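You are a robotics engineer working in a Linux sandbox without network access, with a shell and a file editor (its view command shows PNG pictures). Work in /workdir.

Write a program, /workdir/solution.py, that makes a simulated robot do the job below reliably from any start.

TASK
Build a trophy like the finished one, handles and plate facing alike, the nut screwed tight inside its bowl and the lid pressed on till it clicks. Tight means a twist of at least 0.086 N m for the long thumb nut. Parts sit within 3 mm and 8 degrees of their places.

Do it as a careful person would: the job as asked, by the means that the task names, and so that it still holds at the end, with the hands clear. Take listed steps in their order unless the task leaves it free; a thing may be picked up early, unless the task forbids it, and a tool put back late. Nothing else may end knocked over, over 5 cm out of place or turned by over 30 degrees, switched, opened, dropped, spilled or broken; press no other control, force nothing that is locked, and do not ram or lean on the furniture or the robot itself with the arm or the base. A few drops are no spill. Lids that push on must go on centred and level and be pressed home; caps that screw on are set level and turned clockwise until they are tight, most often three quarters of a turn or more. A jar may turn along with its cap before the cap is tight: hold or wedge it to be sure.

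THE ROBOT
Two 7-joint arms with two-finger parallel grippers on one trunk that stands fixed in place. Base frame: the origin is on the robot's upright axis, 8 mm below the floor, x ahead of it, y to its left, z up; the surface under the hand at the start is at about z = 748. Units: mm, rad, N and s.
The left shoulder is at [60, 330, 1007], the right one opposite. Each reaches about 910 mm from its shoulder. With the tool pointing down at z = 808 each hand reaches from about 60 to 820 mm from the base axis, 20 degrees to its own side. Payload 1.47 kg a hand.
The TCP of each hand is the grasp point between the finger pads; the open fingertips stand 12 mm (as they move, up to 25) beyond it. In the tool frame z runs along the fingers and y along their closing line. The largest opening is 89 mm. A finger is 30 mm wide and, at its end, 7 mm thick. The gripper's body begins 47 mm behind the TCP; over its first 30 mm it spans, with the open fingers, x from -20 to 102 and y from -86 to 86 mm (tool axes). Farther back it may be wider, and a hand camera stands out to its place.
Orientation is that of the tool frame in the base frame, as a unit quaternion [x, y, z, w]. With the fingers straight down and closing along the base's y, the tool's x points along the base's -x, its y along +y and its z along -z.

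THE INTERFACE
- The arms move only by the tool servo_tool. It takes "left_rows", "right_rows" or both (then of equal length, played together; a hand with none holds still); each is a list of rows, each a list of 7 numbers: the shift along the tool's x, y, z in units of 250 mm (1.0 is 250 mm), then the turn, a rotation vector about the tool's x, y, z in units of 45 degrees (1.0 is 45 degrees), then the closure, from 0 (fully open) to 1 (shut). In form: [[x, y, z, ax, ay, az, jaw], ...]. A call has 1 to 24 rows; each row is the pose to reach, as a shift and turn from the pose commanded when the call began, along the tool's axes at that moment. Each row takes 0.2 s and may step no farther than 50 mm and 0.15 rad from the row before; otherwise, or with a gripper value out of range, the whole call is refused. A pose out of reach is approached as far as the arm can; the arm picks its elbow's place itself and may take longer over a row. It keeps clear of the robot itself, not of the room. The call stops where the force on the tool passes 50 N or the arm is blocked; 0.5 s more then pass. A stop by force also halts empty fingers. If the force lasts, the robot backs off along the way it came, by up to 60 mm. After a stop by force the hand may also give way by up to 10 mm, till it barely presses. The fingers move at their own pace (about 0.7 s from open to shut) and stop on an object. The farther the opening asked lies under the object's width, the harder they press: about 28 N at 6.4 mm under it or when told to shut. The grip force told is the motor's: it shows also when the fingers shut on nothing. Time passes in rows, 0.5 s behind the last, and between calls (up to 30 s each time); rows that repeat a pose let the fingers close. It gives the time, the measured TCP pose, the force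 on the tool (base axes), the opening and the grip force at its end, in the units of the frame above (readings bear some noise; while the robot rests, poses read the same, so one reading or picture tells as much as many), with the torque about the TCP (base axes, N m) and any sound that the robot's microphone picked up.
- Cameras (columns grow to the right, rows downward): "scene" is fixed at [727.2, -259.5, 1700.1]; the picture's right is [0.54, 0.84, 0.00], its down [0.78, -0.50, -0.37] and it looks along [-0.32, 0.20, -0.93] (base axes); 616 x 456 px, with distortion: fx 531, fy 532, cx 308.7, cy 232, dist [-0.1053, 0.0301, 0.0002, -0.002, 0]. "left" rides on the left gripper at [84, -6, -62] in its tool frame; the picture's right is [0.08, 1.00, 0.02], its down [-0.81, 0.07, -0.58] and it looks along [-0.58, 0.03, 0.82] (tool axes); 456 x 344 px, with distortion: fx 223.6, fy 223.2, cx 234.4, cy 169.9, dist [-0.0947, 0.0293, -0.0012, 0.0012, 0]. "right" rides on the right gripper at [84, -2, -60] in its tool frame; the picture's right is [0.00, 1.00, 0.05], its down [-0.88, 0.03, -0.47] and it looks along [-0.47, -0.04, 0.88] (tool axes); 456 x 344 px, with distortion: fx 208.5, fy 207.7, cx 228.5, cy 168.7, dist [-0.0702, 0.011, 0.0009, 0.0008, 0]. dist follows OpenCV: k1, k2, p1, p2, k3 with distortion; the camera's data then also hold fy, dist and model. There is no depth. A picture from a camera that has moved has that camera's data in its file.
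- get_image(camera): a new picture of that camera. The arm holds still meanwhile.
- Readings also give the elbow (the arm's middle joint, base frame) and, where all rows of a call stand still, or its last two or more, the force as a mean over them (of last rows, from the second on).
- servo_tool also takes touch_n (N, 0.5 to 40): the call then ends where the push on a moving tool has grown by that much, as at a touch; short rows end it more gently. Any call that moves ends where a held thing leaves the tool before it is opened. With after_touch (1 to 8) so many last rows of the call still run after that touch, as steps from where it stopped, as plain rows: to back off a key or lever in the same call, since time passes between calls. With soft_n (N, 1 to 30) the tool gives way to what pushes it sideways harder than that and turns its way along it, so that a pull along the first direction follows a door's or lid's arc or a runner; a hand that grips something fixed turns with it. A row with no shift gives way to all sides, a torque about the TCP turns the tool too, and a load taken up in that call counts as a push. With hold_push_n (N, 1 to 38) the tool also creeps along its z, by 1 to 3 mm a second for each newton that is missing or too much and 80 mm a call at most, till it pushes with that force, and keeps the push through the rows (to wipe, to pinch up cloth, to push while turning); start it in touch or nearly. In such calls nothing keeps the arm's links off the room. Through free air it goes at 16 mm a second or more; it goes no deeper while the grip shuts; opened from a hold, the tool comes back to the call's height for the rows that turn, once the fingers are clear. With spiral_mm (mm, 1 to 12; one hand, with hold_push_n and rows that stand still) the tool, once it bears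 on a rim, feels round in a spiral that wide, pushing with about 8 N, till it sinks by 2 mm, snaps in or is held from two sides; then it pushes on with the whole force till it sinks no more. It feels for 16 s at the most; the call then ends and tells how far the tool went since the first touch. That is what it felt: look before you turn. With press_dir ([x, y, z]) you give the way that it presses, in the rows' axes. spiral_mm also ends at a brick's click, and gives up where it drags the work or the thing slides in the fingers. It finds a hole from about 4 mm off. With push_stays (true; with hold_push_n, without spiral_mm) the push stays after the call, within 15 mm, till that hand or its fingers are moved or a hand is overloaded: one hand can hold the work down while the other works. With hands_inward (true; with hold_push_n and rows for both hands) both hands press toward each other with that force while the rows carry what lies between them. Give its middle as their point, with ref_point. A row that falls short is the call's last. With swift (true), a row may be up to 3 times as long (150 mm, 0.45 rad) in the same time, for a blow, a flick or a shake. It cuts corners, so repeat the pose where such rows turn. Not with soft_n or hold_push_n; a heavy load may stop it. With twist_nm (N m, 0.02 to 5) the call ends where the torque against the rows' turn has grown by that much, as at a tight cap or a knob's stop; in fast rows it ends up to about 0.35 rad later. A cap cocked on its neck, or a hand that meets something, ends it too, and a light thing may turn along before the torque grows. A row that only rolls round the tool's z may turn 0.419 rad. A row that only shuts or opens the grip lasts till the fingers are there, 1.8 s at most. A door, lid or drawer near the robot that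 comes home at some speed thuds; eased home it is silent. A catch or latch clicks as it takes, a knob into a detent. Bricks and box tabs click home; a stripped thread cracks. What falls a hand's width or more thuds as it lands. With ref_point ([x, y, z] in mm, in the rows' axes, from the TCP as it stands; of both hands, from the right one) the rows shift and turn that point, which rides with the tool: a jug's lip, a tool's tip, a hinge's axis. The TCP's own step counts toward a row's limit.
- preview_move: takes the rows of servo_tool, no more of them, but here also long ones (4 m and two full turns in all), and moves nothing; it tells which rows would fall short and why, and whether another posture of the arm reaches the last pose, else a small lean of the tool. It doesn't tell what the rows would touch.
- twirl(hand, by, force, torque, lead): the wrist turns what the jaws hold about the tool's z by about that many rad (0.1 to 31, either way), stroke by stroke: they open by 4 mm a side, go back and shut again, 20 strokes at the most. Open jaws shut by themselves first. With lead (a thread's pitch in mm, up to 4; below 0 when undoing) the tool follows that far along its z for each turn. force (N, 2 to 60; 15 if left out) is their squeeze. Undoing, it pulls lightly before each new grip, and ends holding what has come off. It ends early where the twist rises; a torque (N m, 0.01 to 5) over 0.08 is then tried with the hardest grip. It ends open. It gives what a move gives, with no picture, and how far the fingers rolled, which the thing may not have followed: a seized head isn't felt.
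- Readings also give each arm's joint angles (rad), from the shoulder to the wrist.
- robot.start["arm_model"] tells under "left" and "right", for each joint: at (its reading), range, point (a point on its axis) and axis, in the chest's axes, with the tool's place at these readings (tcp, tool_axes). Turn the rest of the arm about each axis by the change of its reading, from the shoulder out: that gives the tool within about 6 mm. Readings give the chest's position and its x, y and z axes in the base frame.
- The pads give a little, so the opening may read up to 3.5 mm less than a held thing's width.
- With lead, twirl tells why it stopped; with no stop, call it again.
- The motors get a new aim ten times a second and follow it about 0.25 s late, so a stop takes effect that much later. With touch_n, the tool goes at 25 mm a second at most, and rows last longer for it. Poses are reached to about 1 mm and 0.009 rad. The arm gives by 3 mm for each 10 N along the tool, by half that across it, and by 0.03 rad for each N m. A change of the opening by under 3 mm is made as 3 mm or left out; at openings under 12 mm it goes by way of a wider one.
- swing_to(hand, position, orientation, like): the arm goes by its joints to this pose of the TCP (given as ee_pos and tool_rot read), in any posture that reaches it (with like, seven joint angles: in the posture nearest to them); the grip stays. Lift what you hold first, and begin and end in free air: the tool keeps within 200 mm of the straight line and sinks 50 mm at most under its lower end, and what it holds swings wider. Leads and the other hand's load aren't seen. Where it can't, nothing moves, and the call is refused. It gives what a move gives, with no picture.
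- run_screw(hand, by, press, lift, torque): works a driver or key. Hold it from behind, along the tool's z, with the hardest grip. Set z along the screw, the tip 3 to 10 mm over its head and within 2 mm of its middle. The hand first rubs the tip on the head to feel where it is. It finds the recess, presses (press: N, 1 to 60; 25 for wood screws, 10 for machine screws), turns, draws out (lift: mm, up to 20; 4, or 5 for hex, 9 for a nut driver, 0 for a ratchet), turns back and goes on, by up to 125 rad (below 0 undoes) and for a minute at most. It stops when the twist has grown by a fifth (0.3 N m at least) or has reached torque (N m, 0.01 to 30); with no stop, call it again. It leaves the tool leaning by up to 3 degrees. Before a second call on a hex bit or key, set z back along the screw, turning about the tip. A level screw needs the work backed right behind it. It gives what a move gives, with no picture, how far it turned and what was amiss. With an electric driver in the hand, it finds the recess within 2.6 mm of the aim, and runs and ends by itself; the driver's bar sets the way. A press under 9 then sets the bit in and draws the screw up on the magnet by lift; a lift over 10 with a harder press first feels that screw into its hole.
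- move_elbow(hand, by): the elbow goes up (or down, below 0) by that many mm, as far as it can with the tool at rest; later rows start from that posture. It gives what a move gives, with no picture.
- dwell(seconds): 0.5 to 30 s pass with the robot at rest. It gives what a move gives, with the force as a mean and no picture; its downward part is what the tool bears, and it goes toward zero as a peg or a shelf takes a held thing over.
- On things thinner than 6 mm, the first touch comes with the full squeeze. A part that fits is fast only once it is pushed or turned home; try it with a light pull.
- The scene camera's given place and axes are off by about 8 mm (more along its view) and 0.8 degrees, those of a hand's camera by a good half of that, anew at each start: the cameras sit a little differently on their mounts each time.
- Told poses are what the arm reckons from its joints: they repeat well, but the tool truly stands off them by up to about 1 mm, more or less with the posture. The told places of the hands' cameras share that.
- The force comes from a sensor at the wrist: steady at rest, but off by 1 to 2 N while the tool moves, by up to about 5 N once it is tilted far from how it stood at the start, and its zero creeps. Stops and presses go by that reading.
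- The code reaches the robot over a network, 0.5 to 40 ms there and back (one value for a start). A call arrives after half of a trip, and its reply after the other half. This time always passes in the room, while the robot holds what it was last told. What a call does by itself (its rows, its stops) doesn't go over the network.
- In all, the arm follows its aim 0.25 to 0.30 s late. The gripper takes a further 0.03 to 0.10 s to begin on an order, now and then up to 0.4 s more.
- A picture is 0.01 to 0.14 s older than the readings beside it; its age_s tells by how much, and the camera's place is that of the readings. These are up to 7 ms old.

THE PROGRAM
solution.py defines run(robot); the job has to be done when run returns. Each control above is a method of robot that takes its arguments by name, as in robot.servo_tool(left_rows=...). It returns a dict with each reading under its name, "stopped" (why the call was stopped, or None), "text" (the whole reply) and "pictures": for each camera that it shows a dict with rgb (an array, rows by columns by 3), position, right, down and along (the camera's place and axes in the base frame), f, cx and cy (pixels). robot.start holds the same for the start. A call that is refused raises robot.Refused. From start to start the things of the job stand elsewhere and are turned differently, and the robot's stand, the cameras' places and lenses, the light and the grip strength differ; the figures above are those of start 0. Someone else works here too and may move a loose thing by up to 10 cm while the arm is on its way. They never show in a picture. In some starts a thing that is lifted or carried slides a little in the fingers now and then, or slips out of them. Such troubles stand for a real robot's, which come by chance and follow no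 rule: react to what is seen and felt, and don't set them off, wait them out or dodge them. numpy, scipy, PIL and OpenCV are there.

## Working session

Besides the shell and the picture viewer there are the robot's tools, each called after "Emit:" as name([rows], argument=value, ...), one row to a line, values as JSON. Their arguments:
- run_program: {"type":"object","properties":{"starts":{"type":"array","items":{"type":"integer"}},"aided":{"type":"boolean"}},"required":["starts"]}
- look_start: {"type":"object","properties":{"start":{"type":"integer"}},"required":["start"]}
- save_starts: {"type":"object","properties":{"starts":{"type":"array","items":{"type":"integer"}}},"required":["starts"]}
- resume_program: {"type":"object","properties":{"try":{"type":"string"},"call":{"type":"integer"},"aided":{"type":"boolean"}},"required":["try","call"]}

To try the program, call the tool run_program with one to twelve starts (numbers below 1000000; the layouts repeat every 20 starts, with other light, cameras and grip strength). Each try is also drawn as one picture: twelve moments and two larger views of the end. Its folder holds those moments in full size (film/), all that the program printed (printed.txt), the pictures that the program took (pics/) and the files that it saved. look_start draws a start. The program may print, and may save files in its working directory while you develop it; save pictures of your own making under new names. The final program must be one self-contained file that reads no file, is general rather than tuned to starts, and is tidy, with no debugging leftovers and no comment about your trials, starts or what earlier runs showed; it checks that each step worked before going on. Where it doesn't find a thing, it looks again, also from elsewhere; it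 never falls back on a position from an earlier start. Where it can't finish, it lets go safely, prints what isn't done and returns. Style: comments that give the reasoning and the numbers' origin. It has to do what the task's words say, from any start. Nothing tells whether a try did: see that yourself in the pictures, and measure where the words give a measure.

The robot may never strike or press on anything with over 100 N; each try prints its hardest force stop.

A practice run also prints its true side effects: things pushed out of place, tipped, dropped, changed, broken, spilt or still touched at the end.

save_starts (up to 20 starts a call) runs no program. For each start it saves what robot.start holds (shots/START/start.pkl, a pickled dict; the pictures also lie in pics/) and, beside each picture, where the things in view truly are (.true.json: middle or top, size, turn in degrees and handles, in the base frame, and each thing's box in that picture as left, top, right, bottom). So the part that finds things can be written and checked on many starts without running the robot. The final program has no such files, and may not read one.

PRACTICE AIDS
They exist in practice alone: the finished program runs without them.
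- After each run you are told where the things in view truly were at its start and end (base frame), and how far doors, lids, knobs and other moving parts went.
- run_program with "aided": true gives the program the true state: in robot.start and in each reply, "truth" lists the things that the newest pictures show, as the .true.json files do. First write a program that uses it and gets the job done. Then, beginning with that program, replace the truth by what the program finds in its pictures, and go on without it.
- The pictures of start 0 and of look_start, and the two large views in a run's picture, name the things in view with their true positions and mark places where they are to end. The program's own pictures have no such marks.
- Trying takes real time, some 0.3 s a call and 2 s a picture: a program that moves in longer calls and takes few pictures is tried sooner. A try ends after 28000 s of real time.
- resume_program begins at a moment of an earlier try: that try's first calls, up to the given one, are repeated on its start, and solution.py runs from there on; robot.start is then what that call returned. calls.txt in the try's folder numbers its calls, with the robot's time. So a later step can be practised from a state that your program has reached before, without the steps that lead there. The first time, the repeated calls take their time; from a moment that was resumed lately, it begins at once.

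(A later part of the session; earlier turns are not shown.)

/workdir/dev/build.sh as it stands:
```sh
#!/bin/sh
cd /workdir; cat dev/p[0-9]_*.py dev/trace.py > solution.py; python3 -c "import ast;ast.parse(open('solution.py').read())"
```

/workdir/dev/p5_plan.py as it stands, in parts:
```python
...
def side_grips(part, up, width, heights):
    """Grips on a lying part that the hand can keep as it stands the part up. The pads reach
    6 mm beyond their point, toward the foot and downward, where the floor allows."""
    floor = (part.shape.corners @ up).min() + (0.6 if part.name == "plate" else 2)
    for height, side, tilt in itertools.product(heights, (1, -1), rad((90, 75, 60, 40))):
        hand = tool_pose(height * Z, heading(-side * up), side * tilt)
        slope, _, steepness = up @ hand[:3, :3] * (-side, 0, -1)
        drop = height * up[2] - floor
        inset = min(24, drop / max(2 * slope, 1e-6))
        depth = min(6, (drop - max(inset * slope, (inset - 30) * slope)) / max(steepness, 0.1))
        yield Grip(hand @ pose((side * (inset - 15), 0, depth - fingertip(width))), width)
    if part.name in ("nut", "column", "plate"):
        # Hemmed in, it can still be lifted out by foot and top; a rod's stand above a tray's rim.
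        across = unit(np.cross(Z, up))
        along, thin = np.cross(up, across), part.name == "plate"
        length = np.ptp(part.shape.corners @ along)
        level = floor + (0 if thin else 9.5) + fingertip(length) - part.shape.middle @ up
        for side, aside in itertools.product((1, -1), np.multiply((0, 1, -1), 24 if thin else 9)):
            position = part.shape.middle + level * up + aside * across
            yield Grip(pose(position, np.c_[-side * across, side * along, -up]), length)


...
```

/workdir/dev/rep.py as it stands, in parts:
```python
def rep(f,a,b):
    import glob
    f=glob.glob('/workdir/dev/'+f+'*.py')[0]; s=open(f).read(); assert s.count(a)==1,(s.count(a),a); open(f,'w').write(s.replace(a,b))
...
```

```bash
cd /workdir && cat dev/p3_find.py
```

```text
# --------------------------------------------------------------------- the bench

NOMINAL_TABLE = 745.0      # the robot stands up to about 15 mm higher or lower than this
SEEN = 0.4                 # real things get a support of 0.45 to 0.9, look-alikes up to 0.4
DISTINCT = ["bowl", "lid", "plinth", "column", "collar", "stem", "plate", "nut"]
SHARP = ["bowl", "plinth", "column", "collar"]     # their edges are fit to calibrate by


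class Setback(Exception):
    """A step didn't work out."""


def grid(step, height):
    """Points all over the part of the table that the arms can reach."""
    return np.stack(np.broadcast_arrays(np.arange(200, 850, step)[:, None],
                                        np.arange(-750, 750, step), height), -1).astype(float)


def aim_camera(view):
    """Corrects a camera's told place roughly, by where it sees its own open fingers."""
    steps = np.arange(-16.0, 17)
    shifts = box(steps, steps, 2 * steps)          # the error is largest along the view
    matched, shown = view.scan(OpenFingers, view.tool, shifts @ view.camera[:3, :3].T, view.framed)[:, 0]
    view.arm.mount = view.arm.mount @ pose(-shifts[(matched / (shown + 100)).argmax()])


def calibrate(fingers, views, things):
    """Fits both cameras' mounts, the things' places and their common height all at once:
    the fingers fix where a camera sits, and views from all sides fix where it looks.
    Returns by how much the things, and so the table, rose."""
    arms = [view.arm for view in fingers]
    give = np.array(([5] * 3 + [0.006] * 3) * 2 + [10] + [10, 10, 0.2] * len(things))
    total = np.zeros(len(give))
    for reach in (6, 4, 3, 2, 2):
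        normal, pull = np.diag(give ** -2), -total * give ** -2
        sights = [(view, None) for view in fingers] + [
            (view, k) for k, thing in enumerate(things) for view in seeing(views, thing.middle, 12)]
        for view, k in sights:
            columns = [6 * arms.index(view.arm) + axis for axis in range(6)]
            if k is None:
                points, gain, offsets, _ = evidence(view, OpenFingers, view.tool, reach, (), view.framed)
                terms, weight = -twist_terms(points, gain, view.camera), 10
            else:
                points, gain, offsets, _ = evidence(view, things[k].shape, things[k].pose, reach)
                own = twist_terms(points, gain, pose(things[k].middle))[:, (2, 0, 1, 5)]
                terms, weight = np.hstack([-twist_terms(points, gain, view.camera), own]), 1
                columns += [12, 13 + 3 * k, 14 + 3 * k, 15 + 3 * k]
            normal[np.ix_(columns, columns)] += weight * terms.T @ terms
            pull[columns] += weight * terms.T @ offsets
        step = np.linalg.solve(normal, pull)
        total += step
        for arm, change in zip(arms, step[:12].reshape(2, 6)):
            arm.mount = nudged(arm.mount, arm.mount, change)
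        for thing, (x, y, yaw) in zip(things, step[13:].reshape(-1, 3)):
            thing.pose = nudged(thing.pose, pose(thing.middle), (x, y, step[12], 0, 0, yaw))
    return total[12]


def bore(view, nut, height):
    """How much an end of a lying nut varies from left to right: the bore is dark with a
    gleam in it, while the closed end is plain."""
    rows = moved(nut.pose, height * Z) + np.arange(-4.0, 1.1, 0.5)[:, None, None] * Z
    across = np.outer(np.arange(-4.0, 5), unit(np.cross(Z, nut.pose[:3, 2])))
    return np.nan_to_num(colours(view, rows + across).mean(2)).std(1).max()


def lettering(view, plate, side):
    """How busy a face of the plate is along its lines: over 0.06 for the letters, under
    0.03 for the smooth back. A face that is turned away gets a mark between those."""
    if side * moved(inv(plate.pose), view.camera[:3, 3])[1] < 20:
        return 0.045
    lines = box(np.arange(-20.0, 21), (1.5 * side,), np.arange(8.0, 25)).reshape(41, -1, 3)
    lightness = np.nan_to_num(colours(view, moved(plate.pose, lines))[..., 0])
    return np.median(abs(np.diff(lightness, axis=0)).mean(1))


class Bench:
    """The table and the things on it, as the pictures show them."""

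    def __init__(self, fingers, views):
        self.table, self.trays, self.parts, self.base = NOMINAL_TABLE, [], [], None
        for view in fingers:
            aim_camera(view)
            spots = grid(12, self.table)[20:45].reshape(-1, 3)       # mostly bare wood
            view.arm.wood = view.arm.wood + typical(np.vstack([
                colours(other, spots) for other in views if other.arm is view.arm]))
        self.find_trays(views, np.arange(-21.0, 22, 3))
        self.table = np.mean([tray.pose[2, 3] for tray in self.trays])
        self.table += calibrate(fingers, views, self.settle(self.trays))
        models = search("finished trophy", views, grid(3, self.table).reshape(-1, 3), [pose()])
        self.keep_out = [Thing("keep-out", it.pose) for it in models[:1] if it.support > 0.35]
        self.take_stock(views, [name for name, _ in PLACES])
        sharp = [part for part in self.parts if part.name in SHARP]
        self.table += calibrate(fingers, views, [self.base] + sharp)
        for thing in self.settle(self.trays + self.parts):
            fit(thing, seeing(views, thing.middle, 8))

    def others(self, without=None):
        return [thing for thing in self.trays + self.keep_out + [self.base] + self.parts
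                if thing is not without]

    def named(self, name):
        return [part for part in self.parts if part.name == name]

    def forget(self, name):
        """Without the base, nothing else is trusted either."""
        self.parts = [part for part in self.parts if name not in (part.name, "base")]

    def find_trays(self, views, heights):
        """The reddest and the bluest patch give the trays, and their rims the exact places."""
        spots, steps = grid(4, self.table), np.arange(-21.0, 22, 3)
        mosaic = np.nan_to_num(typical([colours(view, spots) for view in views]))
        trays = []
        for hue in ((1, -1, 0), (-1, 0, 1)):
            tint = mosaic @ hue - cv2.blur(mosaic @ hue, (30, 30)).max() / 2
            patches = cv2.connectedComponents(np.uint8(tint > 0))[1]
            patch = spots[patches == np.bincount(patches.ravel(), tint.ravel()).argmax()]
            middle = (*cv2.minAreaRect(np.float32(patch[:, :2]))[0], self.table)
            trays += search("tray", views, middle + box(steps, steps, heights),
                            resting_poses("tray"), give=UPRIGHT if heights.any() else RESTING)[:1]
        if all(tray.support < SEEN for tray in trays):
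            raise Setback("the trays can't be found")
        self.trays = trays

    def floor(self, points):
        """The points, moved up or down onto the table, a tray's floor or the base."""
        points = points * (X + Y) + self.table * Z
        levels = [(tray, (103, 83), TRAY_FLOOR) for tray in self.trays]
        if self.base:
            levels.append((self.base, (45, 55), BASE_TOP))
        for thing, half_size, height in levels:
            inside = (abs(moved(inv(thing.pose), points))[..., :2] < half_size).all(-1)
            points[inside, 2] = self.table + height
        return points

    def settle(self, things):
        for thing in things:
            if thing in self.trays:
                thing.pose[2, 3] = self.table
            else:
                thing.pose[2, 3] += self.floor(thing.middle)[2] - thing.corners[:, 2].min()
        return things

    def take_stock(self, views, names, fell_at=None):
        """Finds the base and the named parts, of which the first is likeliest to have fallen."""
        spots = self.floor(grid(3, self.table).reshape(-1, 3))
        spots = spots[np.min([norm(spots - tray.middle, axis=1) for tray in self.trays], 0) < 350]
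        for thing in self.keep_out:
            spots = spots[thing.distance(spots + Z) > 0]
        if not self.base or fit(self.base, seeing(views, self.base.middle, 8)).support < SEEN:
            found = search("base", views, spots * (X + Y) + self.table * Z, resting_poses("base"),
                           self.trays + self.keep_out)
            if not found or found[0].support < 0.3:           # parts on it hide some of it
                raise Setback("the base can't be found")
            self.base = self.base or found[0]
            self.base.pose = found[0].pose
        self.parts, self.felt = [], []             # felt: where fingers met something unseen
        for name in sorted(names, key=DISTINCT.index):
            find = functools.partial(self.find_part, name, views, self.floor(spots))
            self.parts += (name != names[0] and find(None)) or find(fell_at)

    def find_part(self, name, views, spots, fell_at):
        """A list of the one best match or of none."""
        others, rests = self.others(), resting_poses(name, fell_at is not None or name == "nut")
        found = search(name, views, spots, rests, others)
        if fell_at is not None:                    # there it may be half hidden, or propped up
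            near = spots[norm((spots - fell_at)[:, :2], axis=1) < 80]
            propped = search(name, views, near + 5 * Z, rests, others, PROPPED)
            for part in propped:
                part.support -= 0.1                # what its freedom alone gains
            found += search(name, views, near, rests, others) + propped
        trace("stock", name, *sorted(found, key=lambda part: -part.support)[:2])
        found = [part for part in found if part.support > SEEN
                 and all(other.distance(part.middle[None]) > 0 for other in others)]
        if not found:
            return []
        part = max(found, key=lambda part: part.support)
        if part.upright:                           # the search makes little of handles and star
            part = fit_turned(name, part.pose, seeing(views, part.middle, 8), RESTING, others)
        return [part]

    def map_surface(self, views):
        """Edges that no known thing explains are clutter; smooth wood is room to put things."""
        spots = self.floor(grid(2.5, self.table))
        samples = []
        for view in views:
            pixels = view.project(spots + 5 * Z)
            rough = lookup(norm(np.dstack(view.slopes), axis=2), pixels)
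            seen = lookup(view.uncovered(self.others()), pixels)
            samples.append(np.where(seen[..., None], np.dstack([rough, colours(view, spots)]), np.nan))
        rough, red, green, blue = np.nan_to_num(typical(samples), nan=-9).transpose(2, 0, 1)
        self.clutter = spots[rough > 0.06] + 14 * Z           # as high as the trays' pegs
        bare = (rough < 0.05) & (abs(green) < 0.35) & (abs(red - blue) < 0.2)
        room = 2.5 * cv2.distanceTransform(cv2.medianBlur(np.uint8(bare), 5), cv2.DIST_L2, 5)
        self.bare = np.dstack([spots, room])[::4, ::4].reshape(-1, 4)

    def obstacles(self, without=None):
        return np.vstack([moved(thing.pose, thing.shape.skin) for thing in self.others(without)]
                         + self.felt)
```

```bash
cd /workdir && cat dev/p4_arm.py
```

```text
# ---------------------------------------------------------------------- the arms

# A swing may sink by 50 mm, and still has to pass over a 218 mm trophy.
CRUISE = NOMINAL_TABLE + 305


def tool_pose(position, yaw, tilt=0.0):
    """Fingers down and the camera toward yaw; a tilt above 0 then raises the camera."""
    return pose(position) @ turn(yaw * Z) @ turn(np.pi * X) @ turn(tilt * Y)


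def raised(at, height):
    return pose(height * Z) @ at


def between(start, end, step):
    """Poses on the way from start to end, no more than step mm and 0.12 rad apart."""
    change = inv(start) @ end
    shift, twist = change[:3, 3], turn_of(change)
    count = 1 + int(max(norm(shift) / step, norm(twist) / 0.12))
    return [start @ pose(shift * k / count) @ turn(twist * k / count) for k in range(1, count + 1)]


# Behind the fingers, as the other hand's camera shows it: the gripper's body, its cable
# plug, the camera, its strut and the wrist.
HAND = [np.vstack([box((-27, 27), (-46, 46), (-47,)), box((-38, 38), (-54, 54), (-160,))]),
        box((-62, -30), (-25, 25), (-128, -86)),
        slab([(69, -64), (102, -47), (128, -95), (90, -115)], 52),
        box((30, 115), (-22, 22), (-132, -100)),
        revolved([(55, -300), (55, -160)], 8)]


@functools.cache
def hand_shape(opening, width, lift):
    """The space that the hand sweeps as it closes to a width and as it is lifted."""
    fingers = map(np.vstack, zip(finger_pieces(opening), finger_pieces(width)))
    return Shape([np.vstack([piece, piece + lift]) for piece in [*fingers, *HAND]])


def room(at, points, opening=OPEN, width=OPEN):
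    """The gap between the points and a hand that comes straight down to this pose."""
    shape = hand_shape(opening, width, tuple(np.round(50 * at[2, :3]) * 5))
    points = moved(inv(at), points)
    near = ((points > shape.corners.min(0) - 30) & (points < shape.corners.max(0) + 30)).all(1)
    return shape.distance(points[near]).min(initial=30)


class Arm:
    """One arm with its gripper and its camera."""

    def __init__(self, robot, hand):
        self.robot, self.hand, self.reading = robot, hand, robot.start
        self.side = 1 if hand == "left" else -1
        model = robot.start["arm_model"][hand]
        chest = pose(robot.start["chest position"], np.transpose(robot.start["chest axes"]))
        self.points, self.axes = moved(chest, model["point"]), model["axis"] @ chest[:3, :3].T
        self.model_angles, self.ranges = np.array(model["at"]), np.array(model["range"])
        self.model_tool = chest @ pose(model["tcp"], np.transpose(model["tool_axes"]))
        self.ranges[3] = 0.4, 2.9              # the elbow: from straight to tightly folded
        self.aim, self.opening = self.tool, OPEN       # rows count from the commanded pose
        self.told_mount = self.mount = inv(self.tool) @ told_pose(robot.start["pictures"][hand])
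        self.wood, self.shunned, self.heard_click = np.zeros(3), [], False

    def read(self, name):
        return np.array(self.reading[f"{self.hand}_{name}"])

    @property
    def tool(self):
        return pose(self.read("ee_pos"), Rotation.from_quat(self.read("tool_rot")).as_matrix())

    @property
    def width(self):
        return float(self.read("grip_width"))

    def picture(self):
        return self.robot.get_image(camera=self.hand)["pictures"][self.hand]

    def view(self):
        return View(self.picture(), self, self.width)

    def forward(self, angles):
        """The tool's pose, and the joints' points and axes."""
        chain, points, axes = pose(), [], []
        for point, axis, change in zip(self.points, self.axes, angles - self.model_angles):
            points.append(moved(chain, point))
            axes.append(chain[:3, :3] @ axis)
            joint = turn(axis * change)
            joint[:3, 3] = point - joint[:3, :3] @ point
            chain = chain @ joint
        return chain @ self.model_tool, np.array(points), np.array(axes)

    def posture(self, at):
        """Joint angles for a pose, elbow up and 0.2 rad inside their ranges, or None."""
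        wrist, shoulder = moved(at, -247 * Z), self.points[0]
        # The arm is 725 mm long up to the wrist, which must also clear the other shoulder.
        if norm(wrist - shoulder) > 725 or norm(wrist[:2] - shoulder[:2] * (1, -1)) < 220:
            return None
        bearing = heading(wrist - shoulder)
        roll = wrapped(heading(at[:3, 1]) + np.pi / 2 - bearing)
        angles = np.array([bearing * self.axes[0, 2], 0, 0, 1.9, 0, 1.2, self.side * roll])
        freedom = np.array([1, 1, 0.15, 1, 1, 1, 1])   # the third joint would lower the elbow
        for _ in range(25):
            tool, points, axes = self.forward(angles)
            error = np.r_[(at - tool)[:3, 3] / 300, turn_of(at @ inv(tool))]
            if abs(error).max() < 2e-3:
                return angles
            effect = np.c_[np.cross(axes, tool[:3, 3] - points) / 300, axes].T * freedom
            step = freedom * (effect.T @ np.linalg.solve(effect @ effect.T + 1e-3 * np.eye(6), error))
            angles = np.clip(angles + step / max(1, abs(step).max() / 0.4),
                             self.ranges[:, 0] + 0.2, self.ranges[:, 1] - 0.2)
        return None

    def reaches(self, *poses):
        """Whether the joints allow these poses, and the robot hasn't balked at the like."""
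        return not any(norm((at - other)[:2, 3]) < 80 and norm(turn_of(inv(at) @ other)) < 0.25
                       for at in poses for other in self.shunned
                       ) and all(self.posture(at) is not None for at in poses)

    def within_reach(self, at):
        """The pose, drawn toward the shoulder as far as it must be."""
        inward = unit((self.points[0] - at[:3, 3]) * (X + Y))
        for pull in range(0, 300, 15):
            if self.posture(pose(pull * inward) @ at) is not None:
                return pose(pull * inward) @ at
        return at

    def climb(self, at, height):
        """The way up from a pose to a height."""
        rise = max(height - at[2, 3], 0)
        return [at] + [self.within_reach(step) for step in between(at, raised(at, rise), 40)]

    def command(self, control, **arguments):
        """Calls one of the robot's controls. Returns why it stopped early, or no words."""
        try:
            self.reading = control(**arguments)
        except self.robot.Refused as refusal:
            raise Setback(refusal) from refusal
        self.heard_click |= "heard: snap" in self.reading["text"]
        return self.reading["stopped"] or ""

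    def servo(self, poses, **options):
        """One call with a row for each pose. Returns whether a touch ended it."""
        start = self.aim
        rows = np.array([[*change[:3, 3] / 250, *turn_of(change) / rad(45), 1 - self.opening / OPEN]
                         for change in inv(start) @ np.array(poses)]).tolist()
        stopped = self.command(self.robot.servo_tool, **{f"{self.hand}_rows": rows}, **options)
        trace_call(self, poses[-1], options)
        if "row's line" in stopped:            # after a touch the aim stays on the line
            way = unit((poses[-1] - start)[:3, 3])
            self.aim = pose(way * (way @ (self.tool - start)[:3, 3])) @ start
            return True
        self.aim = self.tool if stopped or "hold_push_n" in options else poses[-1]
        if stopped and ("hold_push_n" not in options or "left the tool" in stopped):
            raise Setback(stopped)
        return False

    def follow(self, way, step=40.0, **options):
        """Moves through the poses, step mm a row. Returns whether a touch ended the move."""
        for _ in range(3):
            poses = [at for ends in zip([self.aim] + way, way) for at in between(*ends, step)]
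            if any(self.servo(poses[k:k + 20], **options) for k in range(0, len(poses), 20)):
                return True
            error = inv(self.aim) @ self.tool
            if norm(error[:3, 3]) < 2.5 and norm(turn_of(error)) < 0.025:
                return False
            self.aim, way = self.tool, way[-1:]       # a push leaves the true aim elsewhere
        self.shunned += way
        raise Setback("the arm fell short of its aim")

    def lower(self, height, step):
        """Goes down to a height, or till it bears on something: a mere brush doesn't last."""
        before = np.inf
        while before - self.aim[2, 3] > 1:
            before = self.aim[2, 3]
            if not self.follow([raised(self.aim, height - before)], step, touch_n=3.5):
                return False
        return True

    def set_jaws(self, opening):
        self.opening = opening
        self.servo([self.aim])

    def push_down(self, force, poses, **options):
        self.servo(poses, hold_push_n=force, press_dir=(-self.aim[2, :3]).tolist(), **options)

    def twirl(self, turns, torque):
        """Turns a nut of 1 mm pitch clockwise, or back below 0. Returns whether its twist
        rose to the torque."""
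        way, left = float(np.sign(turns)), abs(float(turns)) * 2 * np.pi
        for _ in range(5):                     # a call gets through about three turns
            stopped = self.command(self.robot.twirl, hand=self.hand, by=way * min(left, 30),
                                   force=20, torque=torque, lead=way)
            trace_call(self, self.aim, {})
            self.aim, self.opening = self.tool, self.width
            left -= abs(self.reading["fingers rolled"])
            if stopped or left < 0.5:
                break
        return "torque asked for" in stopped

    def swing(self, at):
        angles = self.posture(at)
        self.shunned.append(at)                # unless it gets there
        stopped = self.command(
            self.robot.swing_to, hand=self.hand, position=at[:3, 3].tolist(),
            orientation=Rotation.from_matrix(at[:3, :3]).as_quat().tolist(),
            like=(self.read("joint angles") if angles is None else angles).tolist())
        trace_call(self, at, {})
        if stopped:
            self.aim = self.tool
            raise Setback(stopped)
        self.aim = self.shunned.pop()

    def travel(self, at, opening=OPEN):
        """Takes the empty hand up, over everything, and down to a pose."""
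        if self.aim[2, 3] < CRUISE - 15:
            self.follow(self.climb(self.aim, CRUISE)[1:])
        descent = self.climb(at, CRUISE)[::-1]
        self.swing(descent[0])
        if opening != self.opening or at[2, 3] < CRUISE:
            self.opening = opening
            self.follow(descent)

    def park(self):
        """Out to its own side, where the other arm never comes."""
        parked = tool_pose((300, self.side * 520, 1100), self.side * 0.6)
        if not np.allclose(self.aim, parked):
            self.travel(parked)
```

```bash
cd /workdir && cat dev/p2_vision.py
```

```text
# ---------------------------------------------------------------------- pictures

class View:
    """One picture. A hand's camera sits at the tool's pose times the arm's mount."""

    def __init__(self, picture, arm, width):
        self.arm, self.width = arm, width
        self.tool = told_pose(picture) @ inv(arm.told_mount)
        # cx and cy count from the picture's corner, OpenCV from the first pixel's middle.
        lens = np.array([[picture["f"], 0, picture["cx"] - 0.5],
                         [0, picture.get("fy", picture["f"]), picture["cy"] - 0.5], [0, 0, 1]])
        # Undoing the distortion spreads the picture, so it gets a margin of 20 pixels.
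        self.lens = lens + np.outer((20, 20, 0), Z)
        rows, columns = picture["rgb"].shape[:2]
        u, v = cv2.initUndistortRectifyMap(lens, np.array(picture.get("dist", [0.0] * 5)), None,
                                           self.lens, (columns + 40, rows + 40), cv2.CV_32F)
        self.rgb = cv2.remap(picture["rgb"], u, v, cv2.INTER_CUBIC, None, cv2.BORDER_REPLICATE)
        # Slopes of the logarithm don't depend on exposure; the offset tames dark grain.
        level = np.log(self.rgb.astype(np.float32) + np.float32(0.3 * self.rgb.mean()))
        level = cv2.GaussianBlur(level, (0, 0), 0.6)
        self.slopes = [cv2.Sobel(level, -1, dx, 1 - dx, scale=1 / 8) for dx in (1, 0)]
        self.framed = (u > 2) & (u < columns - 3) & (v > 2) & (v < rows - 3)
        self.framed[[0, -1]] = self.framed[:, [0, -1]] = False
        hand = finger_pieces(width) + [PALM]
        self.open = self.framed & ~self.silhouette(hand, self.tool, 3)     # shows the room

    @property
    def camera(self):
        return self.tool @ self.arm.mount

    @property
    def matrix(self):
        return self.lens @ inv(self.camera)[:3]

    def project(self, points):
        rays = moved(self.matrix, points)
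        return rays[..., :2] / np.maximum(rays[..., 2:], 1.0)

    def silhouette(self, pieces, at, grown=0):
        mask = np.zeros(self.rgb.shape[:2], np.uint8)
        for piece in pieces:
            pixels = np.clip(self.project(moved(at, piece)), -3000, 3000)
            cv2.fillConvexPoly(mask, cv2.convexHull(np.int32(pixels * 8 + 0.5)), 1, shift=3)
        kernel = cv2.getStructuringElement(cv2.MORPH_ELLIPSE, (2 * abs(grown) + 1,) * 2)
        return (cv2.dilate if grown > 0 else cv2.erode)(mask, kernel) > 0

    def outline(self, shape, at, others=(), mask=None):
        """What shows of a shape's outline: its points, their pixels, the normals in the
        picture, the pixels along those per mm of shift, and each stretch's length."""
        eye = self.camera[:3, 3]
        points, stretch = shape.outline(moved(inv(at), eye))
        points, stretch = moved(at, points), stretch @ at[:3, :3].T
        across = unit(np.cross(stretch, points - eye))
        pixels, ahead, aside = self.project(np.array([points, points + stretch, points + across]))
        normals = unit((ahead - pixels)[:, ::-1] * (1, -1))
        gain = across * ((aside - pixels) * normals).sum(1, keepdims=True)
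        lengths = norm(ahead - pixels, axis=1)
        seen = lookup(self.open if mask is None else mask, pixels) & (lengths > 0.2)
        for other in others:
            if seen.any() and self.may_hide(other, points[seen]):
                back = inv(other.pose)
                seen[seen] = ~other.shape.hides(moved(back, points[seen]), moved(back, eye))
        return points[seen], pixels[seen], normals[seen], gain[seen], lengths[seen]

    def may_hide(self, thing, points):
        eye = self.camera[:3, 3]
        passing = norm(np.cross(unit(points - eye), thing.middle - eye), axis=1)
        return passing.min() < thing.shape.radius

    def nearest_edges(self, pixels, normals, reach):
        """Along each normal: the offset of the likeliest edge, and its clarity (0 to 1)."""
        steps = np.arange(-reach - 0.5, reach + 0.6, 0.5)
        lines = np.float32(pixels[:, None] + steps[:, None] * normals[:, None])
        dx, dy = (cv2.remap(slope, lines, None, cv2.INTER_CUBIC) for slope in self.slopes)
        nx, ny = normals.T[:, :, None, None]
        across, along = norm(dx * nx + dy * ny, axis=2), norm(dx * ny - dy * nx, axis=2)
        before, here, after = across[:, :-2], across[:, 1:-1], across[:, 2:]
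        clear = clarity(here, along[:, 1:-1]) * (here >= before) * (here > after)
        merit = clear * here ** 0.3 * np.exp(-(steps[1:-1] / reach) ** 2 * 1.5)
        best = np.arange(len(pixels)), merit.argmax(1)
        bend = np.minimum((before + after - 2 * here)[best], -1e-6)
        between = np.clip((before - after)[best] / (4 * bend), -0.25, 0.25)
        return steps[1:-1][best[1]] + between, clear[best]

    def edge_maps(self):
        """For 8 directions of the normal: the clarity of edges nearby, from 0 to 100."""
        maps = []
        for angle in np.arange(8) * np.pi / 8:
            across, along = (norm(self.slopes[0] * np.float32(np.cos(a))
                                  + self.slopes[1] * np.float32(np.sin(a)), axis=2)
                             for a in (angle, angle + np.pi / 2))
            maps.append(cv2.GaussianBlur(100 * clarity(across, along), (0, 0), 0.7))
        return np.uint8(maps)

    def uncovered(self, things):
        """Where the picture shows the room, but none of these things."""
        pieces = [moved(thing.pose, piece) for thing in things for piece in thing.shape.pieces]
        return self.open & ~self.silhouette(pieces, pose(), 2)

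    def scan(self, shape, at, shifts, weights):
        """For each shift of a shape: the tallies of outline on an edge and in view."""
        points, _, normals, gain, lengths = self.outline(shape, at, mask=np.ones((1, 1), bool))
        ends = np.cumsum(lengths)
        picked = np.searchsorted(ends, (np.arange(48) + 0.5) / 48 * ends[-1])
        directions = np.rint(heading(normals[picked].T) * 8 / np.pi).astype(np.int32) % 8
        rays = (np.float32(moved(self.matrix, points[picked]).T)[:, :, None]
                + np.float32(self.matrix[:, :3] @ shifts.T)[:, None])
        rows, columns = weights.shape
        u, v = (np.int32(np.clip(ray / np.maximum(rays[2], 1) + 0.5, 0, size - 1))
                for ray, size in zip(rays, (columns, rows)))
        pixels = v * columns + u
        seen = np.float32(weights.take(pixels))
        clear = self.edge_maps.take(pixels + directions[:, None] * weights.size) * seen / 100
        return tally_terms(gain[picked]) * np.float32(ends[-1] / 48) @ np.float32([clear, seen > 0])


def told_pose(picture):
    axes = np.array([picture["right"], picture["down"], picture["along"]]).T
    return pose(picture["position"], Rotation.from_matrix(axes).as_matrix())


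def lookup(image, pixels):
    """The image at the pixels, or at its border for those beyond it."""
    limit = image.shape[1] - 1, image.shape[0] - 1
    index = np.clip(pixels + 0.5, 0, limit).astype(int)
    return image[index[..., 1], index[..., 0]]


def clarity(across, along):
    """0 for grain and for edges over 27 degrees off the expected way, up to 1 for clear ones."""
    strength = np.maximum(across - 2 * along, 0) ** 2
    return strength / (strength + 0.02 ** 2)


def tally_terms(gain):
    """A tally sums an outline's length, and the same by the way that it faces."""
    doubled = 2 * heading(gain.T)
    return np.float32([np.ones(len(gain)), np.cos(doubled), np.sin(doubled)])


def worth(tally):
    """The length of an outline that faces all ways. Parallel lines alone are worth nothing,
    since every pencil and table edge has them."""
    return np.sqrt(np.maximum(tally[0] ** 2 - tally[1] ** 2 - tally[2] ** 2, 0))


# How far a fit may expect a pose to be off: shifts (mm), then turns (rad), in base axes.
RESTING = (20, 20, 0.01, 1e-4, 1e-4, 0.5)
UPRIGHT = (20, 20, 5, 1e-4, 1e-4, 0.5)
PROPPED = (20, 20, 10, 0.3, 0.3, 0.5)
SEATED = (1, 1, 0.01, 1e-4, 1e-4, 0.1)
KNOWN = (0.15, 0.15, 0.01, 1e-4, 1e-4, 0.003)
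HELD = (3, 0.1, 0.1, 1e-4, 0.003, 0.01)        # with y along the jaws' closing line


def evidence(view, shape, at, reach, others=(), mask=None):
    """Weighted equations for the shift of a shape's outline points, and the tallies of
    outline (pixels) that lies on an edge and that shows at all."""
    points, pixels, normals, gain, lengths = view.outline(shape, at, others, mask)
    if len(points) < 5:
        return np.zeros((0, 3)), np.zeros((0, 3)), np.zeros(0), np.zeros((2, 3))
    zoom = max(1, np.median(norm(gain, axis=1)) / 1.7)   # close up, the shapes' own errors show
    offsets, clear = view.nearest_edges(pixels, normals, round(reach * zoom))
    weights = np.sqrt(lengths * clear / (1 + (offsets / (0.3 * reach * zoom)) ** 2)) / zoom
    matched = lengths * clear / (1 + (offsets / (1.2 * zoom)) ** 4)
    tallies = [matched, lengths] @ tally_terms(gain).T
    return points, gain * weights[:, None], offsets * weights, tallies


def twist_terms(points, gain, frame):
    """The equations' terms for a shift and a turn along the axes of a frame."""
    return np.hstack([gain @ frame[:3, :3], np.cross(points - frame[:3, 3], gain) @ frame[:3, :3]])


def nudged(at, frame, step):
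    return frame @ pose(step[:3]) @ turn(step[3:]) @ inv(frame) @ at


def fit(thing, views, give=RESTING, reaches=(4, 3, 2, 2), others=(), axes=np.eye(3)):
    """Moves a thing until its outline lies on the pictures' edges; returns it."""
    stiffness, total = 1 / np.square(give), np.zeros(6)
    for reach in reaches:
        frame = pose(thing.middle, axes)
        points, gain, offsets, tallies = zip(*(
            evidence(view, thing.looks, thing.pose, reach, others) for view in views))
        terms = twist_terms(np.vstack(points), np.vstack(gain), frame)
        step = np.linalg.solve(terms.T @ terms + np.diag(stiffness),
                               terms.T @ np.concatenate(offsets) - stiffness * total)
        if thing.name not in PERIOD:                 # a round thing's spin doesn't show
            axis = thing.pose[:3, 2] @ axes
            step[3:] -= axis * (axis @ step[3:])
        thing.pose, total = nudged(thing.pose, frame, step), total + step
        matched, shown = sum(tallies)
        thing.share = matched[0] / (shown[0] + 10)   # a few pixels alone prove nothing
        thing.support = worth(matched) / (worth(shown) + 10)
    return thing


def fit_turned(name, at, views, give, others):
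    """The fit of an upright thing at a place, however it may be turned there. The gleam on
    a thin handle gives false fits to both sides, so neighbouring turns vote together."""
    turns = [at @ turn(angle * Z) for angle in np.arange(0, PERIOD.get(name, 0.01), rad(1.5))]
    supports = [fit(Thing(name, turned), views, give, (2,), others).support for turned in turns]
    best = gaussian_filter1d(supports, 2, mode="wrap").argmax()
    return fit(Thing(name, turns[best]), views, give, (3, 2, 2), others)


def seeing(views, point, count):
    """The nearest views that show a point."""
    showing = [view for view in views if lookup(view.open, view.project(point))]
    return sorted(showing, key=lambda view: norm(view.camera[:3, 3] - point))[:count]


def colours(view, points):
    """The logarithm of the colour at points, relative to the table's wood; NaN if hidden."""
    pixels = view.project(points)
    colour = np.log(lookup(view.rgb, pixels) + 8.0) - view.arm.wood
    return np.where(lookup(view.open, pixels)[..., None], colour, np.nan)


def typical(samples):
    """The median of what isn't NaN; NaN where nothing was seen."""
    return np.ma.median(np.ma.masked_invalid(samples), 0).filled(np.nan)


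# The least and the most blueness (blue over green) and lightness, as colours() counts
# them, with room to spare for glare. What isn't listed is of brass.
TINTS = {"base": ((-0.15, -0.3), (0.6, 1.5)), "plinth": ((-0.15, -3), (0.7, 0.1)),
         "column": ((0.4, -2), (2.5, 0.5)), "nut": ((-0.05, -0.45), (0.7, 1.5)),
         "tray": ((-3, -3), (3, 3)), "finished trophy": ((-3, -3), (3, 3))}
BRASS = ((-3, -3), (0.0, 1.5))


def likeness(thing, views):
    """The support of the outline, lessened where the colour inside it is wrong."""
    inside = (thing.corners + thing.middle) / 2
    _, green, blue = np.nan_to_num(typical(np.vstack([colours(view, inside) for view in views])))
    tint = np.array([blue - green, green])
    return thing.support / (1 + 4 * norm(tint - np.clip(tint, *TINTS.get(thing.name, BRASS))))


def search(name, views, spots, rests, others=(), give=RESTING, count=25):
    """The likeliest poses of a thing that rests on one of the spots, the best first."""
    # Edges where other things stand count half: they may well be theirs.
    weights = {view: np.float32(0.5) * view.open * (1 + np.uint8(view.uncovered(others)))
               for view in views}
    scores, ways = np.zeros(len(spots)), np.zeros(len(spots), int)
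    tiles = (spots - spots.min(0, initial=1e4))[:, :2] // 160 @ (1000, 1)
    for tile in np.unique(tiles):                 # an outline hardly changes within a tile
        members = np.flatnonzero(tiles == tile)
        centre = spots[members].mean(0)
        nearest = seeing(views, centre, 12)
        for way, rest in enumerate(rests if nearest else ()):
            thing = Thing(name, pose(centre) @ rest)
            matched, shown = map(worth, sum(
                view.scan(thing.looks, thing.pose, spots[members] - centre, weights[view])
                for view in nearest))
            score = matched / (shown + 0.2 * shown.max() + 20)
            better = score > scores[members]
            scores[members[better]], ways[members[better]] = score[better], way
    found = []
    while len(found) < count and scores.any():
        best = scores.argmax()
        scores[norm((spots - spots[best])[:, :2], axis=1) < 7] = 0
        thing = Thing(name, pose(spots[best]) @ rests[ways[best]])
        nearest = seeing(views, spots[best], 8)
        if nearest:
            thing.support = likeness(fit(thing, nearest, give, others=others), nearest)
            thing.support *= min(len(nearest), 3) / min(len(views), 3)   # one view may deceive
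            found.append(thing)
    return sorted(found, key=lambda thing: -thing.support)
```

```bash
cd /workdir && cat dev/trace.py dev/f_droponce.py dev/f_plateonly.py dev/rep.py dev/tr.sh dev/fr.sh; cat dev/env.py; ls runs
```

```text
# ---- development only
import time as _time, pickle as _pickle
np.set_printoptions(suppress=True,precision=1,linewidth=200)
NAMES={'marble trophy base':'base','trophy plate':'plate','trophy plinth':'plinth','trophy collar':'collar','trophy column':'column','trophy stem':'stem','trophy bowl':'bowl','long thumb nut':'nut','star lid':'lid','finished trophy':'finished trophy','red trophy parts tray':'tray','blue trophy parts tray':'tray'}
_DEV=dict(truth=[],clock=0,n=0,shots=[],log=None,quiet=False)
def _out(s):
    if _DEV['quiet']: return
    if _DEV['log'] is None: print(s)
    else: _DEV['log'].write(s+'\n'); _DEV['log'].flush()
def _fmt(x):
    if isinstance(x,Thing):
        m=moved(x.pose,SHAPES[x.name].middle); tilt=np.degrees(np.arccos(np.clip(x.pose[2,2],-1,1))); yaw=np.degrees(heading(x.pose[:3,1]))-90
        s=f"<{x.name} {x.support:.2f} {m} y{yaw:.0f} t{tilt:.0f}"
        T=[t for t in _DEV['truth'] if NAMES.get(t['name'])==x.name]
        if T:
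            t=min(T,key=lambda t:norm(m-t['centre'])); s+=f" E{m-t['centre']} t{t['tilt']}"+(f" dy{wrapped(yaw-t['yaw'],360 if x.name=='plate' else np.degrees(PERIOD[x.name])):.0f}" if x.name in PERIOD else '')
        return s+'>'
    if isinstance(x,(float,np.floating)): return f'{x:.2f}'
    return str(x)
def trace(*a): _out(f"{_DEV['clock']:.0f} #{_DEV['n']-1} "+' '.join(map(_fmt,a)))
def trace_call(arm,T,options):
    L=arm.reading; _DEV['clock']=L['clock']; M=arm.tool
    extra=[l[:110] for l in L['text'].split('\n') if not l.startswith(('left_','right_','chest','clock','left joints','right joints'))]
    _out(f"    . {L['clock']} {arm.hand[0]} {M[:3,3]} e{(M-T)[:3,3]} r{norm(turn_of(M@inv(T)))*1000:.0f} F{arm.read('ft_force')} w{arm.width} q{arm.read('joint angles')} {[k for k in options if k!='press_dir'] or ''} {extra or ''}")
def _picture(self):
    o=self.robot.get_image(camera=self.hand); _DEV['truth']=o.get('truth') or []; _DEV['n']+=1; p=o['pictures'][self.hand]
    _DEV['shots'].append(dict(pic=dict(p,rgb=cv2.imencode('.png',p['rgb'])[1]),cam=self.hand,truth=_DEV['truth'],told=self.told_mount,mount=self.mount,wood=self.wood,width=self.width))
    return p
Arm.picture=_picture
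if 'run' in globals():
    _run=run
    def run(robot):
        _DEV['log']=open('trace.txt','w'); t0=_time.time()
        try: _run(robot)
        finally: _pickle.dump(_DEV['shots'],open('views.pkl','wb')); print(f"clock {_DEV['clock']:.0f} real {_time.time()-t0:.0f} pics {_DEV['n']}")

# ---- fault injection: drop some parts once on their way
_thread0=Builder.thread; _D=dict(rng=None,seen=set())
def _thread(self,part,move,place):
    if _D['rng'] is None: _D['rng']=np.random.default_rng(int(self.bench.table*1000))
    rng=_D['rng']; first=self.done not in _D['seen']; _D['seen'].add(self.done)
    if not first or rng.uniform()>dict(plate=1,lid=1,column=.8,stem=.8,plinth=.5,collar=.2,bowl=.3,nut=.3)[part.name]: return _thread0(self,part,move,place)
    arm=move.arm; entry=entry_height(part.name)-place[2,3]
    way=carrying_way(self.bench,part,move,raised(self.bench.base.pose@place@move.twin@move.hold,entry+ABOVE))
    poses=[at for ends in zip([arm.aim]+way,way) for at in between(*ends,30)]
    k=int(rng.uniform(0,1)**2*len(poses)*0.9); arm.follow(poses[:k+1],30); arm.opening=max(move.width+4,12)
    trace('DROP',part.name,k,len(poses),(arm.aim@inv(move.hold))[2,3]-self.bench.table)
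    arm.follow(poses[k:k+2],30); arm.set_jaws(0); raise Setback('dropped')
Builder.thread=_thread

def _run(robot):
    B=Builder(robot)
    for _ in range(6):
        try: B.advance()
        except Setback as e:
            trace('SETBACK',e); print(e); B.free_hands()
        if B.done: print('PLATE DONE'); break
def rep(f,a,b):
    import glob
    f=glob.glob('/workdir/dev/'+f+'*.py')[0]; s=open(f).read(); assert s.count(a)==1,(s.count(a),a); open(f,'w').write(s.replace(a,b))
def between_marks(f,a,b,new):
    import glob
    f=glob.glob('/workdir/dev/'+f+'*.py')[0]; s=open(f).read(); i=s.index(a); j=s.index(b,i+1) if b else len(s); open(f,'w').write(s[:i]+new+s[j:])
#!/bin/sh
# tr.sh RUN : compact trace
grep -v '^    \.' /workdir/runs/$1/trace.txt | grep -vE ' (stock|base before|expected) ' | sed -E 's/ \[ *-?[0-9.]+ +-?[0-9.]+ +[0-9]{3}\.[0-9 ]\] y-?[0-9]+//g; s/ +/ /g; s/\[ /[/g; s/ t0//g' | cut -c1-${2:-170}
#!/bin/sh
# fr.sh RUN part from to : recovery trace
grep -vE '^    \.' /workdir/runs/$1/trace.txt | grep -E "stock $2|DROP|SETB|inspect|MOVE|RELAY|gripped|placed|in hand|HAND" | sed -E 's/ \[ *-?[0-9.]+ +-?[0-9.]+ +[0-9]{3}\.[0-9 ]\]//g; s/ +/ /g; s/\[ /[/g; s/ y-?[0-9]+//g; s/> <.*/>/' | cut -c1-130 | sed -n "$3,$4p"
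import sys,pickle,time,glob,os,json
_d='/workdir/dev/'
for _f in sorted(glob.glob(_d+'p[0-9]_*.py'))+[_d+'trace.py']: exec(compile(open(_f).read(),_f,'exec'))
np.set_printoptions(suppress=True,precision=2,linewidth=200)
class FakeArm: pass
NAMES={'marble trophy base':'base','trophy plate':'plate','trophy plinth':'plinth','trophy collar':'collar','trophy column':'column','trophy stem':'stem','trophy bowl':'bowl','long thumb nut':'nut','star lid':'lid','finished trophy':'finished trophy','red trophy parts tray':'tray','blue trophy parts tray':'tray'}
def truth_thing(t):
    n=NAMES[t['name']]; T=pose(t['centre'])@turn(Z*rad(t['yaw']))
    if t['tilt']>45: T=T@turn(Y*np.pi/2)
    return Thing(n,T@pose(-SHAPES[n].middle))
def load(run):
    S=pickle.load(open(run+'/shots.pkl','rb')); arms={}; truth={}
    for s in S:
        for t in s.get('truth') or []:
            if t['name'] in NAMES: truth.setdefault((t['name'],round(t['centre'][1]/50) if 'collar' in t['name'] else 0),truth_thing(t))
        h=s['cam']
        if h=='scene': continue
        if h not in arms:
            a=arms[h]=FakeArm(); a.name=h; a.told_mount=inv(s['T'][h])@told_pose(s['pic']); a.mount=a.told_mount.copy()
        s['v']=View(s['pic'],arms[h],s['width'][h])
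    return S,arms,list(truth.values())
def tile(ims,cols,name='/workdir/view/s.png'):
    h=max(i.shape[0] for i in ims); w=max(i.shape[1] for i in ims)
    ims=[cv2.copyMakeBorder(i,0,h-i.shape[0],0,w-i.shape[1],0) for i in ims]
    while len(ims)%cols: ims.append(ims[0]*0)
    cv2.imwrite(name,np.vstack([np.hstack(ims[i:i+cols]) for i in range(0,len(ims),cols)]))
def draw(v,things,size=None,around=None,sc=2,mask=None,text='',gamma=1):
    im=v.rgb[:,:,::-1].copy(); o=np.zeros(2); out=(int(im.shape[1]*sc),int(im.shape[0]*sc))
    if around is not None:
        p=v.project(around); c=(p.min(0)+p.max(0))/2; r=(p.max(0)-p.min(0)).max()/2+6; sc=size/2/r; o=c-r; out=(size,size)
    im=cv2.warpAffine(im,np.array([[sc,0,-o[0]*sc],[0,sc,-o[1]*sc]]),out,flags=cv2.INTER_CUBIC)
    im=(255*(im/255.)**gamma).astype(np.uint8)
    for t in things:
        for p in v.outline(t.looks,t.pose,[x for x in things if x is not t],mask)[1]:
            cv2.circle(im,tuple(np.int32((p-o)*sc*8)),8,(0,255,0),-1,cv2.LINE_AA,3)
    cv2.putText(im,text,(3,14),0,.5,(255,255,0),1)
    return im
def true_cal(S,arms,truth,names=('base','plinth','column','collar','bowl','plate'),verbose=False):
    "mounts from the true places"
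    T=[t for t in truth if t.name in names]
    for h,a in arms.items():
        V=[s['v'] for s in S if s['cam']==h and s['tag']=='cal']
        if not V: continue
        for reach in (6,5,4,3,2,2,1.5):
            A=[];B=[]
            for v in V:
                for t in T:
                    p,g,o,l=evidence(v,t.shape,t.pose,reach); A.append(-twist_terms(p,g,v.camera)); B.append(o)
            A=np.vstack(A);B=np.concatenate(B); x=np.linalg.solve(A.T@A+np.diag(1/np.square([4]*3+[.01]*3)),A.T@B)
            a.mount=a.mount@pose(x[:3])@turn(x[3:])
        D=inv(a.told_mount)@a.mount
        if verbose: print(h,D[:3,3],np.degrees(turn_of(D)))
def finger_views():
    V=[]
    for p,t,m in pickle.load(open('/workdir/dev/fingers.pkl','rb')):
        a=FakeArm(); a.told_mount,a.mount=t,m; v=View(p,a,88.8); v.tool=np.eye(4); V.append(v)
    return V
def load_cal(r,like=None):
    S,arms,truth=load(r); D=pickle.load(open('/workdir/dev/true_mounts.pkl','rb'))[like or r]
    for h,a in arms.items(): a.mount=a.told_mount@D[h]
    return S,arms,truth
def views(run,idx=None):
    S=pickle.load(open(f'/workdir/runs/{run}/views.pkl','rb')); V={}
    for i in (range(len(S)) if idx is None else idx):
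        s=S[i]; a=FakeArm(); a.hand=s['cam']; l=[x for x in S if x['cam']==s['cam']][-1]; a.told_mount,a.mount,a.wood=s['told'],(s if i>11 else l)['mount'],l['wood']
        v=V[i]=View(dict(s['pic'],rgb=cv2.imdecode(s['pic']['rgb'],1)),a,s['width']); v.raw=s['truth']; v.truth=[truth_thing(t) for t in s['truth'] if t['name'] in NAMES]
    return V
def nearest(v,name): return min([t for t in v.truth if t.name==name],key=lambda t:norm(t.middle-v.tool[:3,3]),default=None)
import re
def marks(run,tag): return [(int(m[1]),m[2]) for m in re.finditer(r'#(\d+) '+tag+r' <(\w+)',open(f'/workdir/runs/{run}/trace.txt').read())]
def builder_of(run,first=0,cache=True):
    "a Builder with the bench from a run's first survey"
    k=int(run.split('start')[1])%20
    class R: start=pickle.load(open(f'/workdir/shots/{k}/start.pkl','rb'))
    B=Builder(R); S=pickle.load(open(f'/workdir/runs/{run}/views.pkl','rb'))[first:first+12]; F=[];V=[]
    _DEV['truth']=[t for s in S for t in s['truth']]
    for a in B.arms:
        P=[dict(s['pic'],rgb=cv2.imdecode(s['pic']['rgb'],1)) for s in S if s['cam']==a.hand]
        a.told_mount=a.mount=[s for s in S if s['cam']==a.hand][0]['told']
        V+=[View(p,a,OPEN) for p in P]; F.append(View(dict(P[0],rgb=np.uint8(np.mean([p['rgb'] for p in P],0))),a,OPEN))
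    B.bench=Bench(F,V); B.views=V
    return B
def true_builder(k):
    sys.path.insert(0,'/workdir/dev'); from layouts import layout
    class R: start=pickle.load(open(f'/workdir/shots/{k}/start.pkl','rb'))
    B=Builder(R); T=[truth_thing(t) for t in layout(k) if t['name'] in NAMES]
    b=B.bench=Bench.__new__(Bench); b.base=[t for t in T if t.name=='base'][0]; b.table=b.base.pose[2,3]
    b.trays=[t for t in T if t.name=='tray']; b.keep_out=[Thing('keep-out',pose([*t.middle[:2],b.table])) for t in T if 'fini' in t.name]
    b.parts=[t for t in T if t.name in DISTINCT]; b.settle(b.trays+b.parts); b.clutter=np.zeros((0,3)); b.felt=[]
    return B
002_start0
003_start3
004_start3
005_start0
005_start13
005_start5
005_start6
006_start13
007_start14
008_start21
008_start22
008_start24
008_start27
008_start28
008_start29
008_start30
008_start31
008_start38
008_start39
009_start14
010_start14
011_start14
012_start14
013_start14
014_start14
015_start0
015_start14
015_start22
015_start27
016_start0
016_start13
016_start21
016_start22
016_start27
016_start38
017_start40
017_start41
017_start46
017_start47
017_start52
017_start57
017_start58
017_start59
018_start41
018_start47
018_start50
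018_start52
018_start53
018_start56
018_start58
018_start59
019_start22
019_start24
019_start28
019_start47
019_start58
020_start28
020_start29
020_start3
020_start31
020_start5
020_start57
021_start63
021_start64
021_start65
021_start68
021_start69
021_start71
021_start75
021_start78
022_start71
022_start78
022_start82
022_start86
022_start87
022_start93
023_start29
023_start3
023_start57
023_start71
023_start87
023_start93
```

```bash
cd /workdir && cat > /tmp/e.py <<'EOF'
import sys; sys.path.insert(0,'dev')
from rep import *
rep('p5',"""        drop = height * up[2] - floor
""","""        drop = height * up[2] - floor
        if drop < 3 and abs(slope) > 0.1:                # the pads' round corners would miss it
            continue
""")
EOF
python3 /tmp/e.py && sh dev/build.sh
```

```text
(no output)
```

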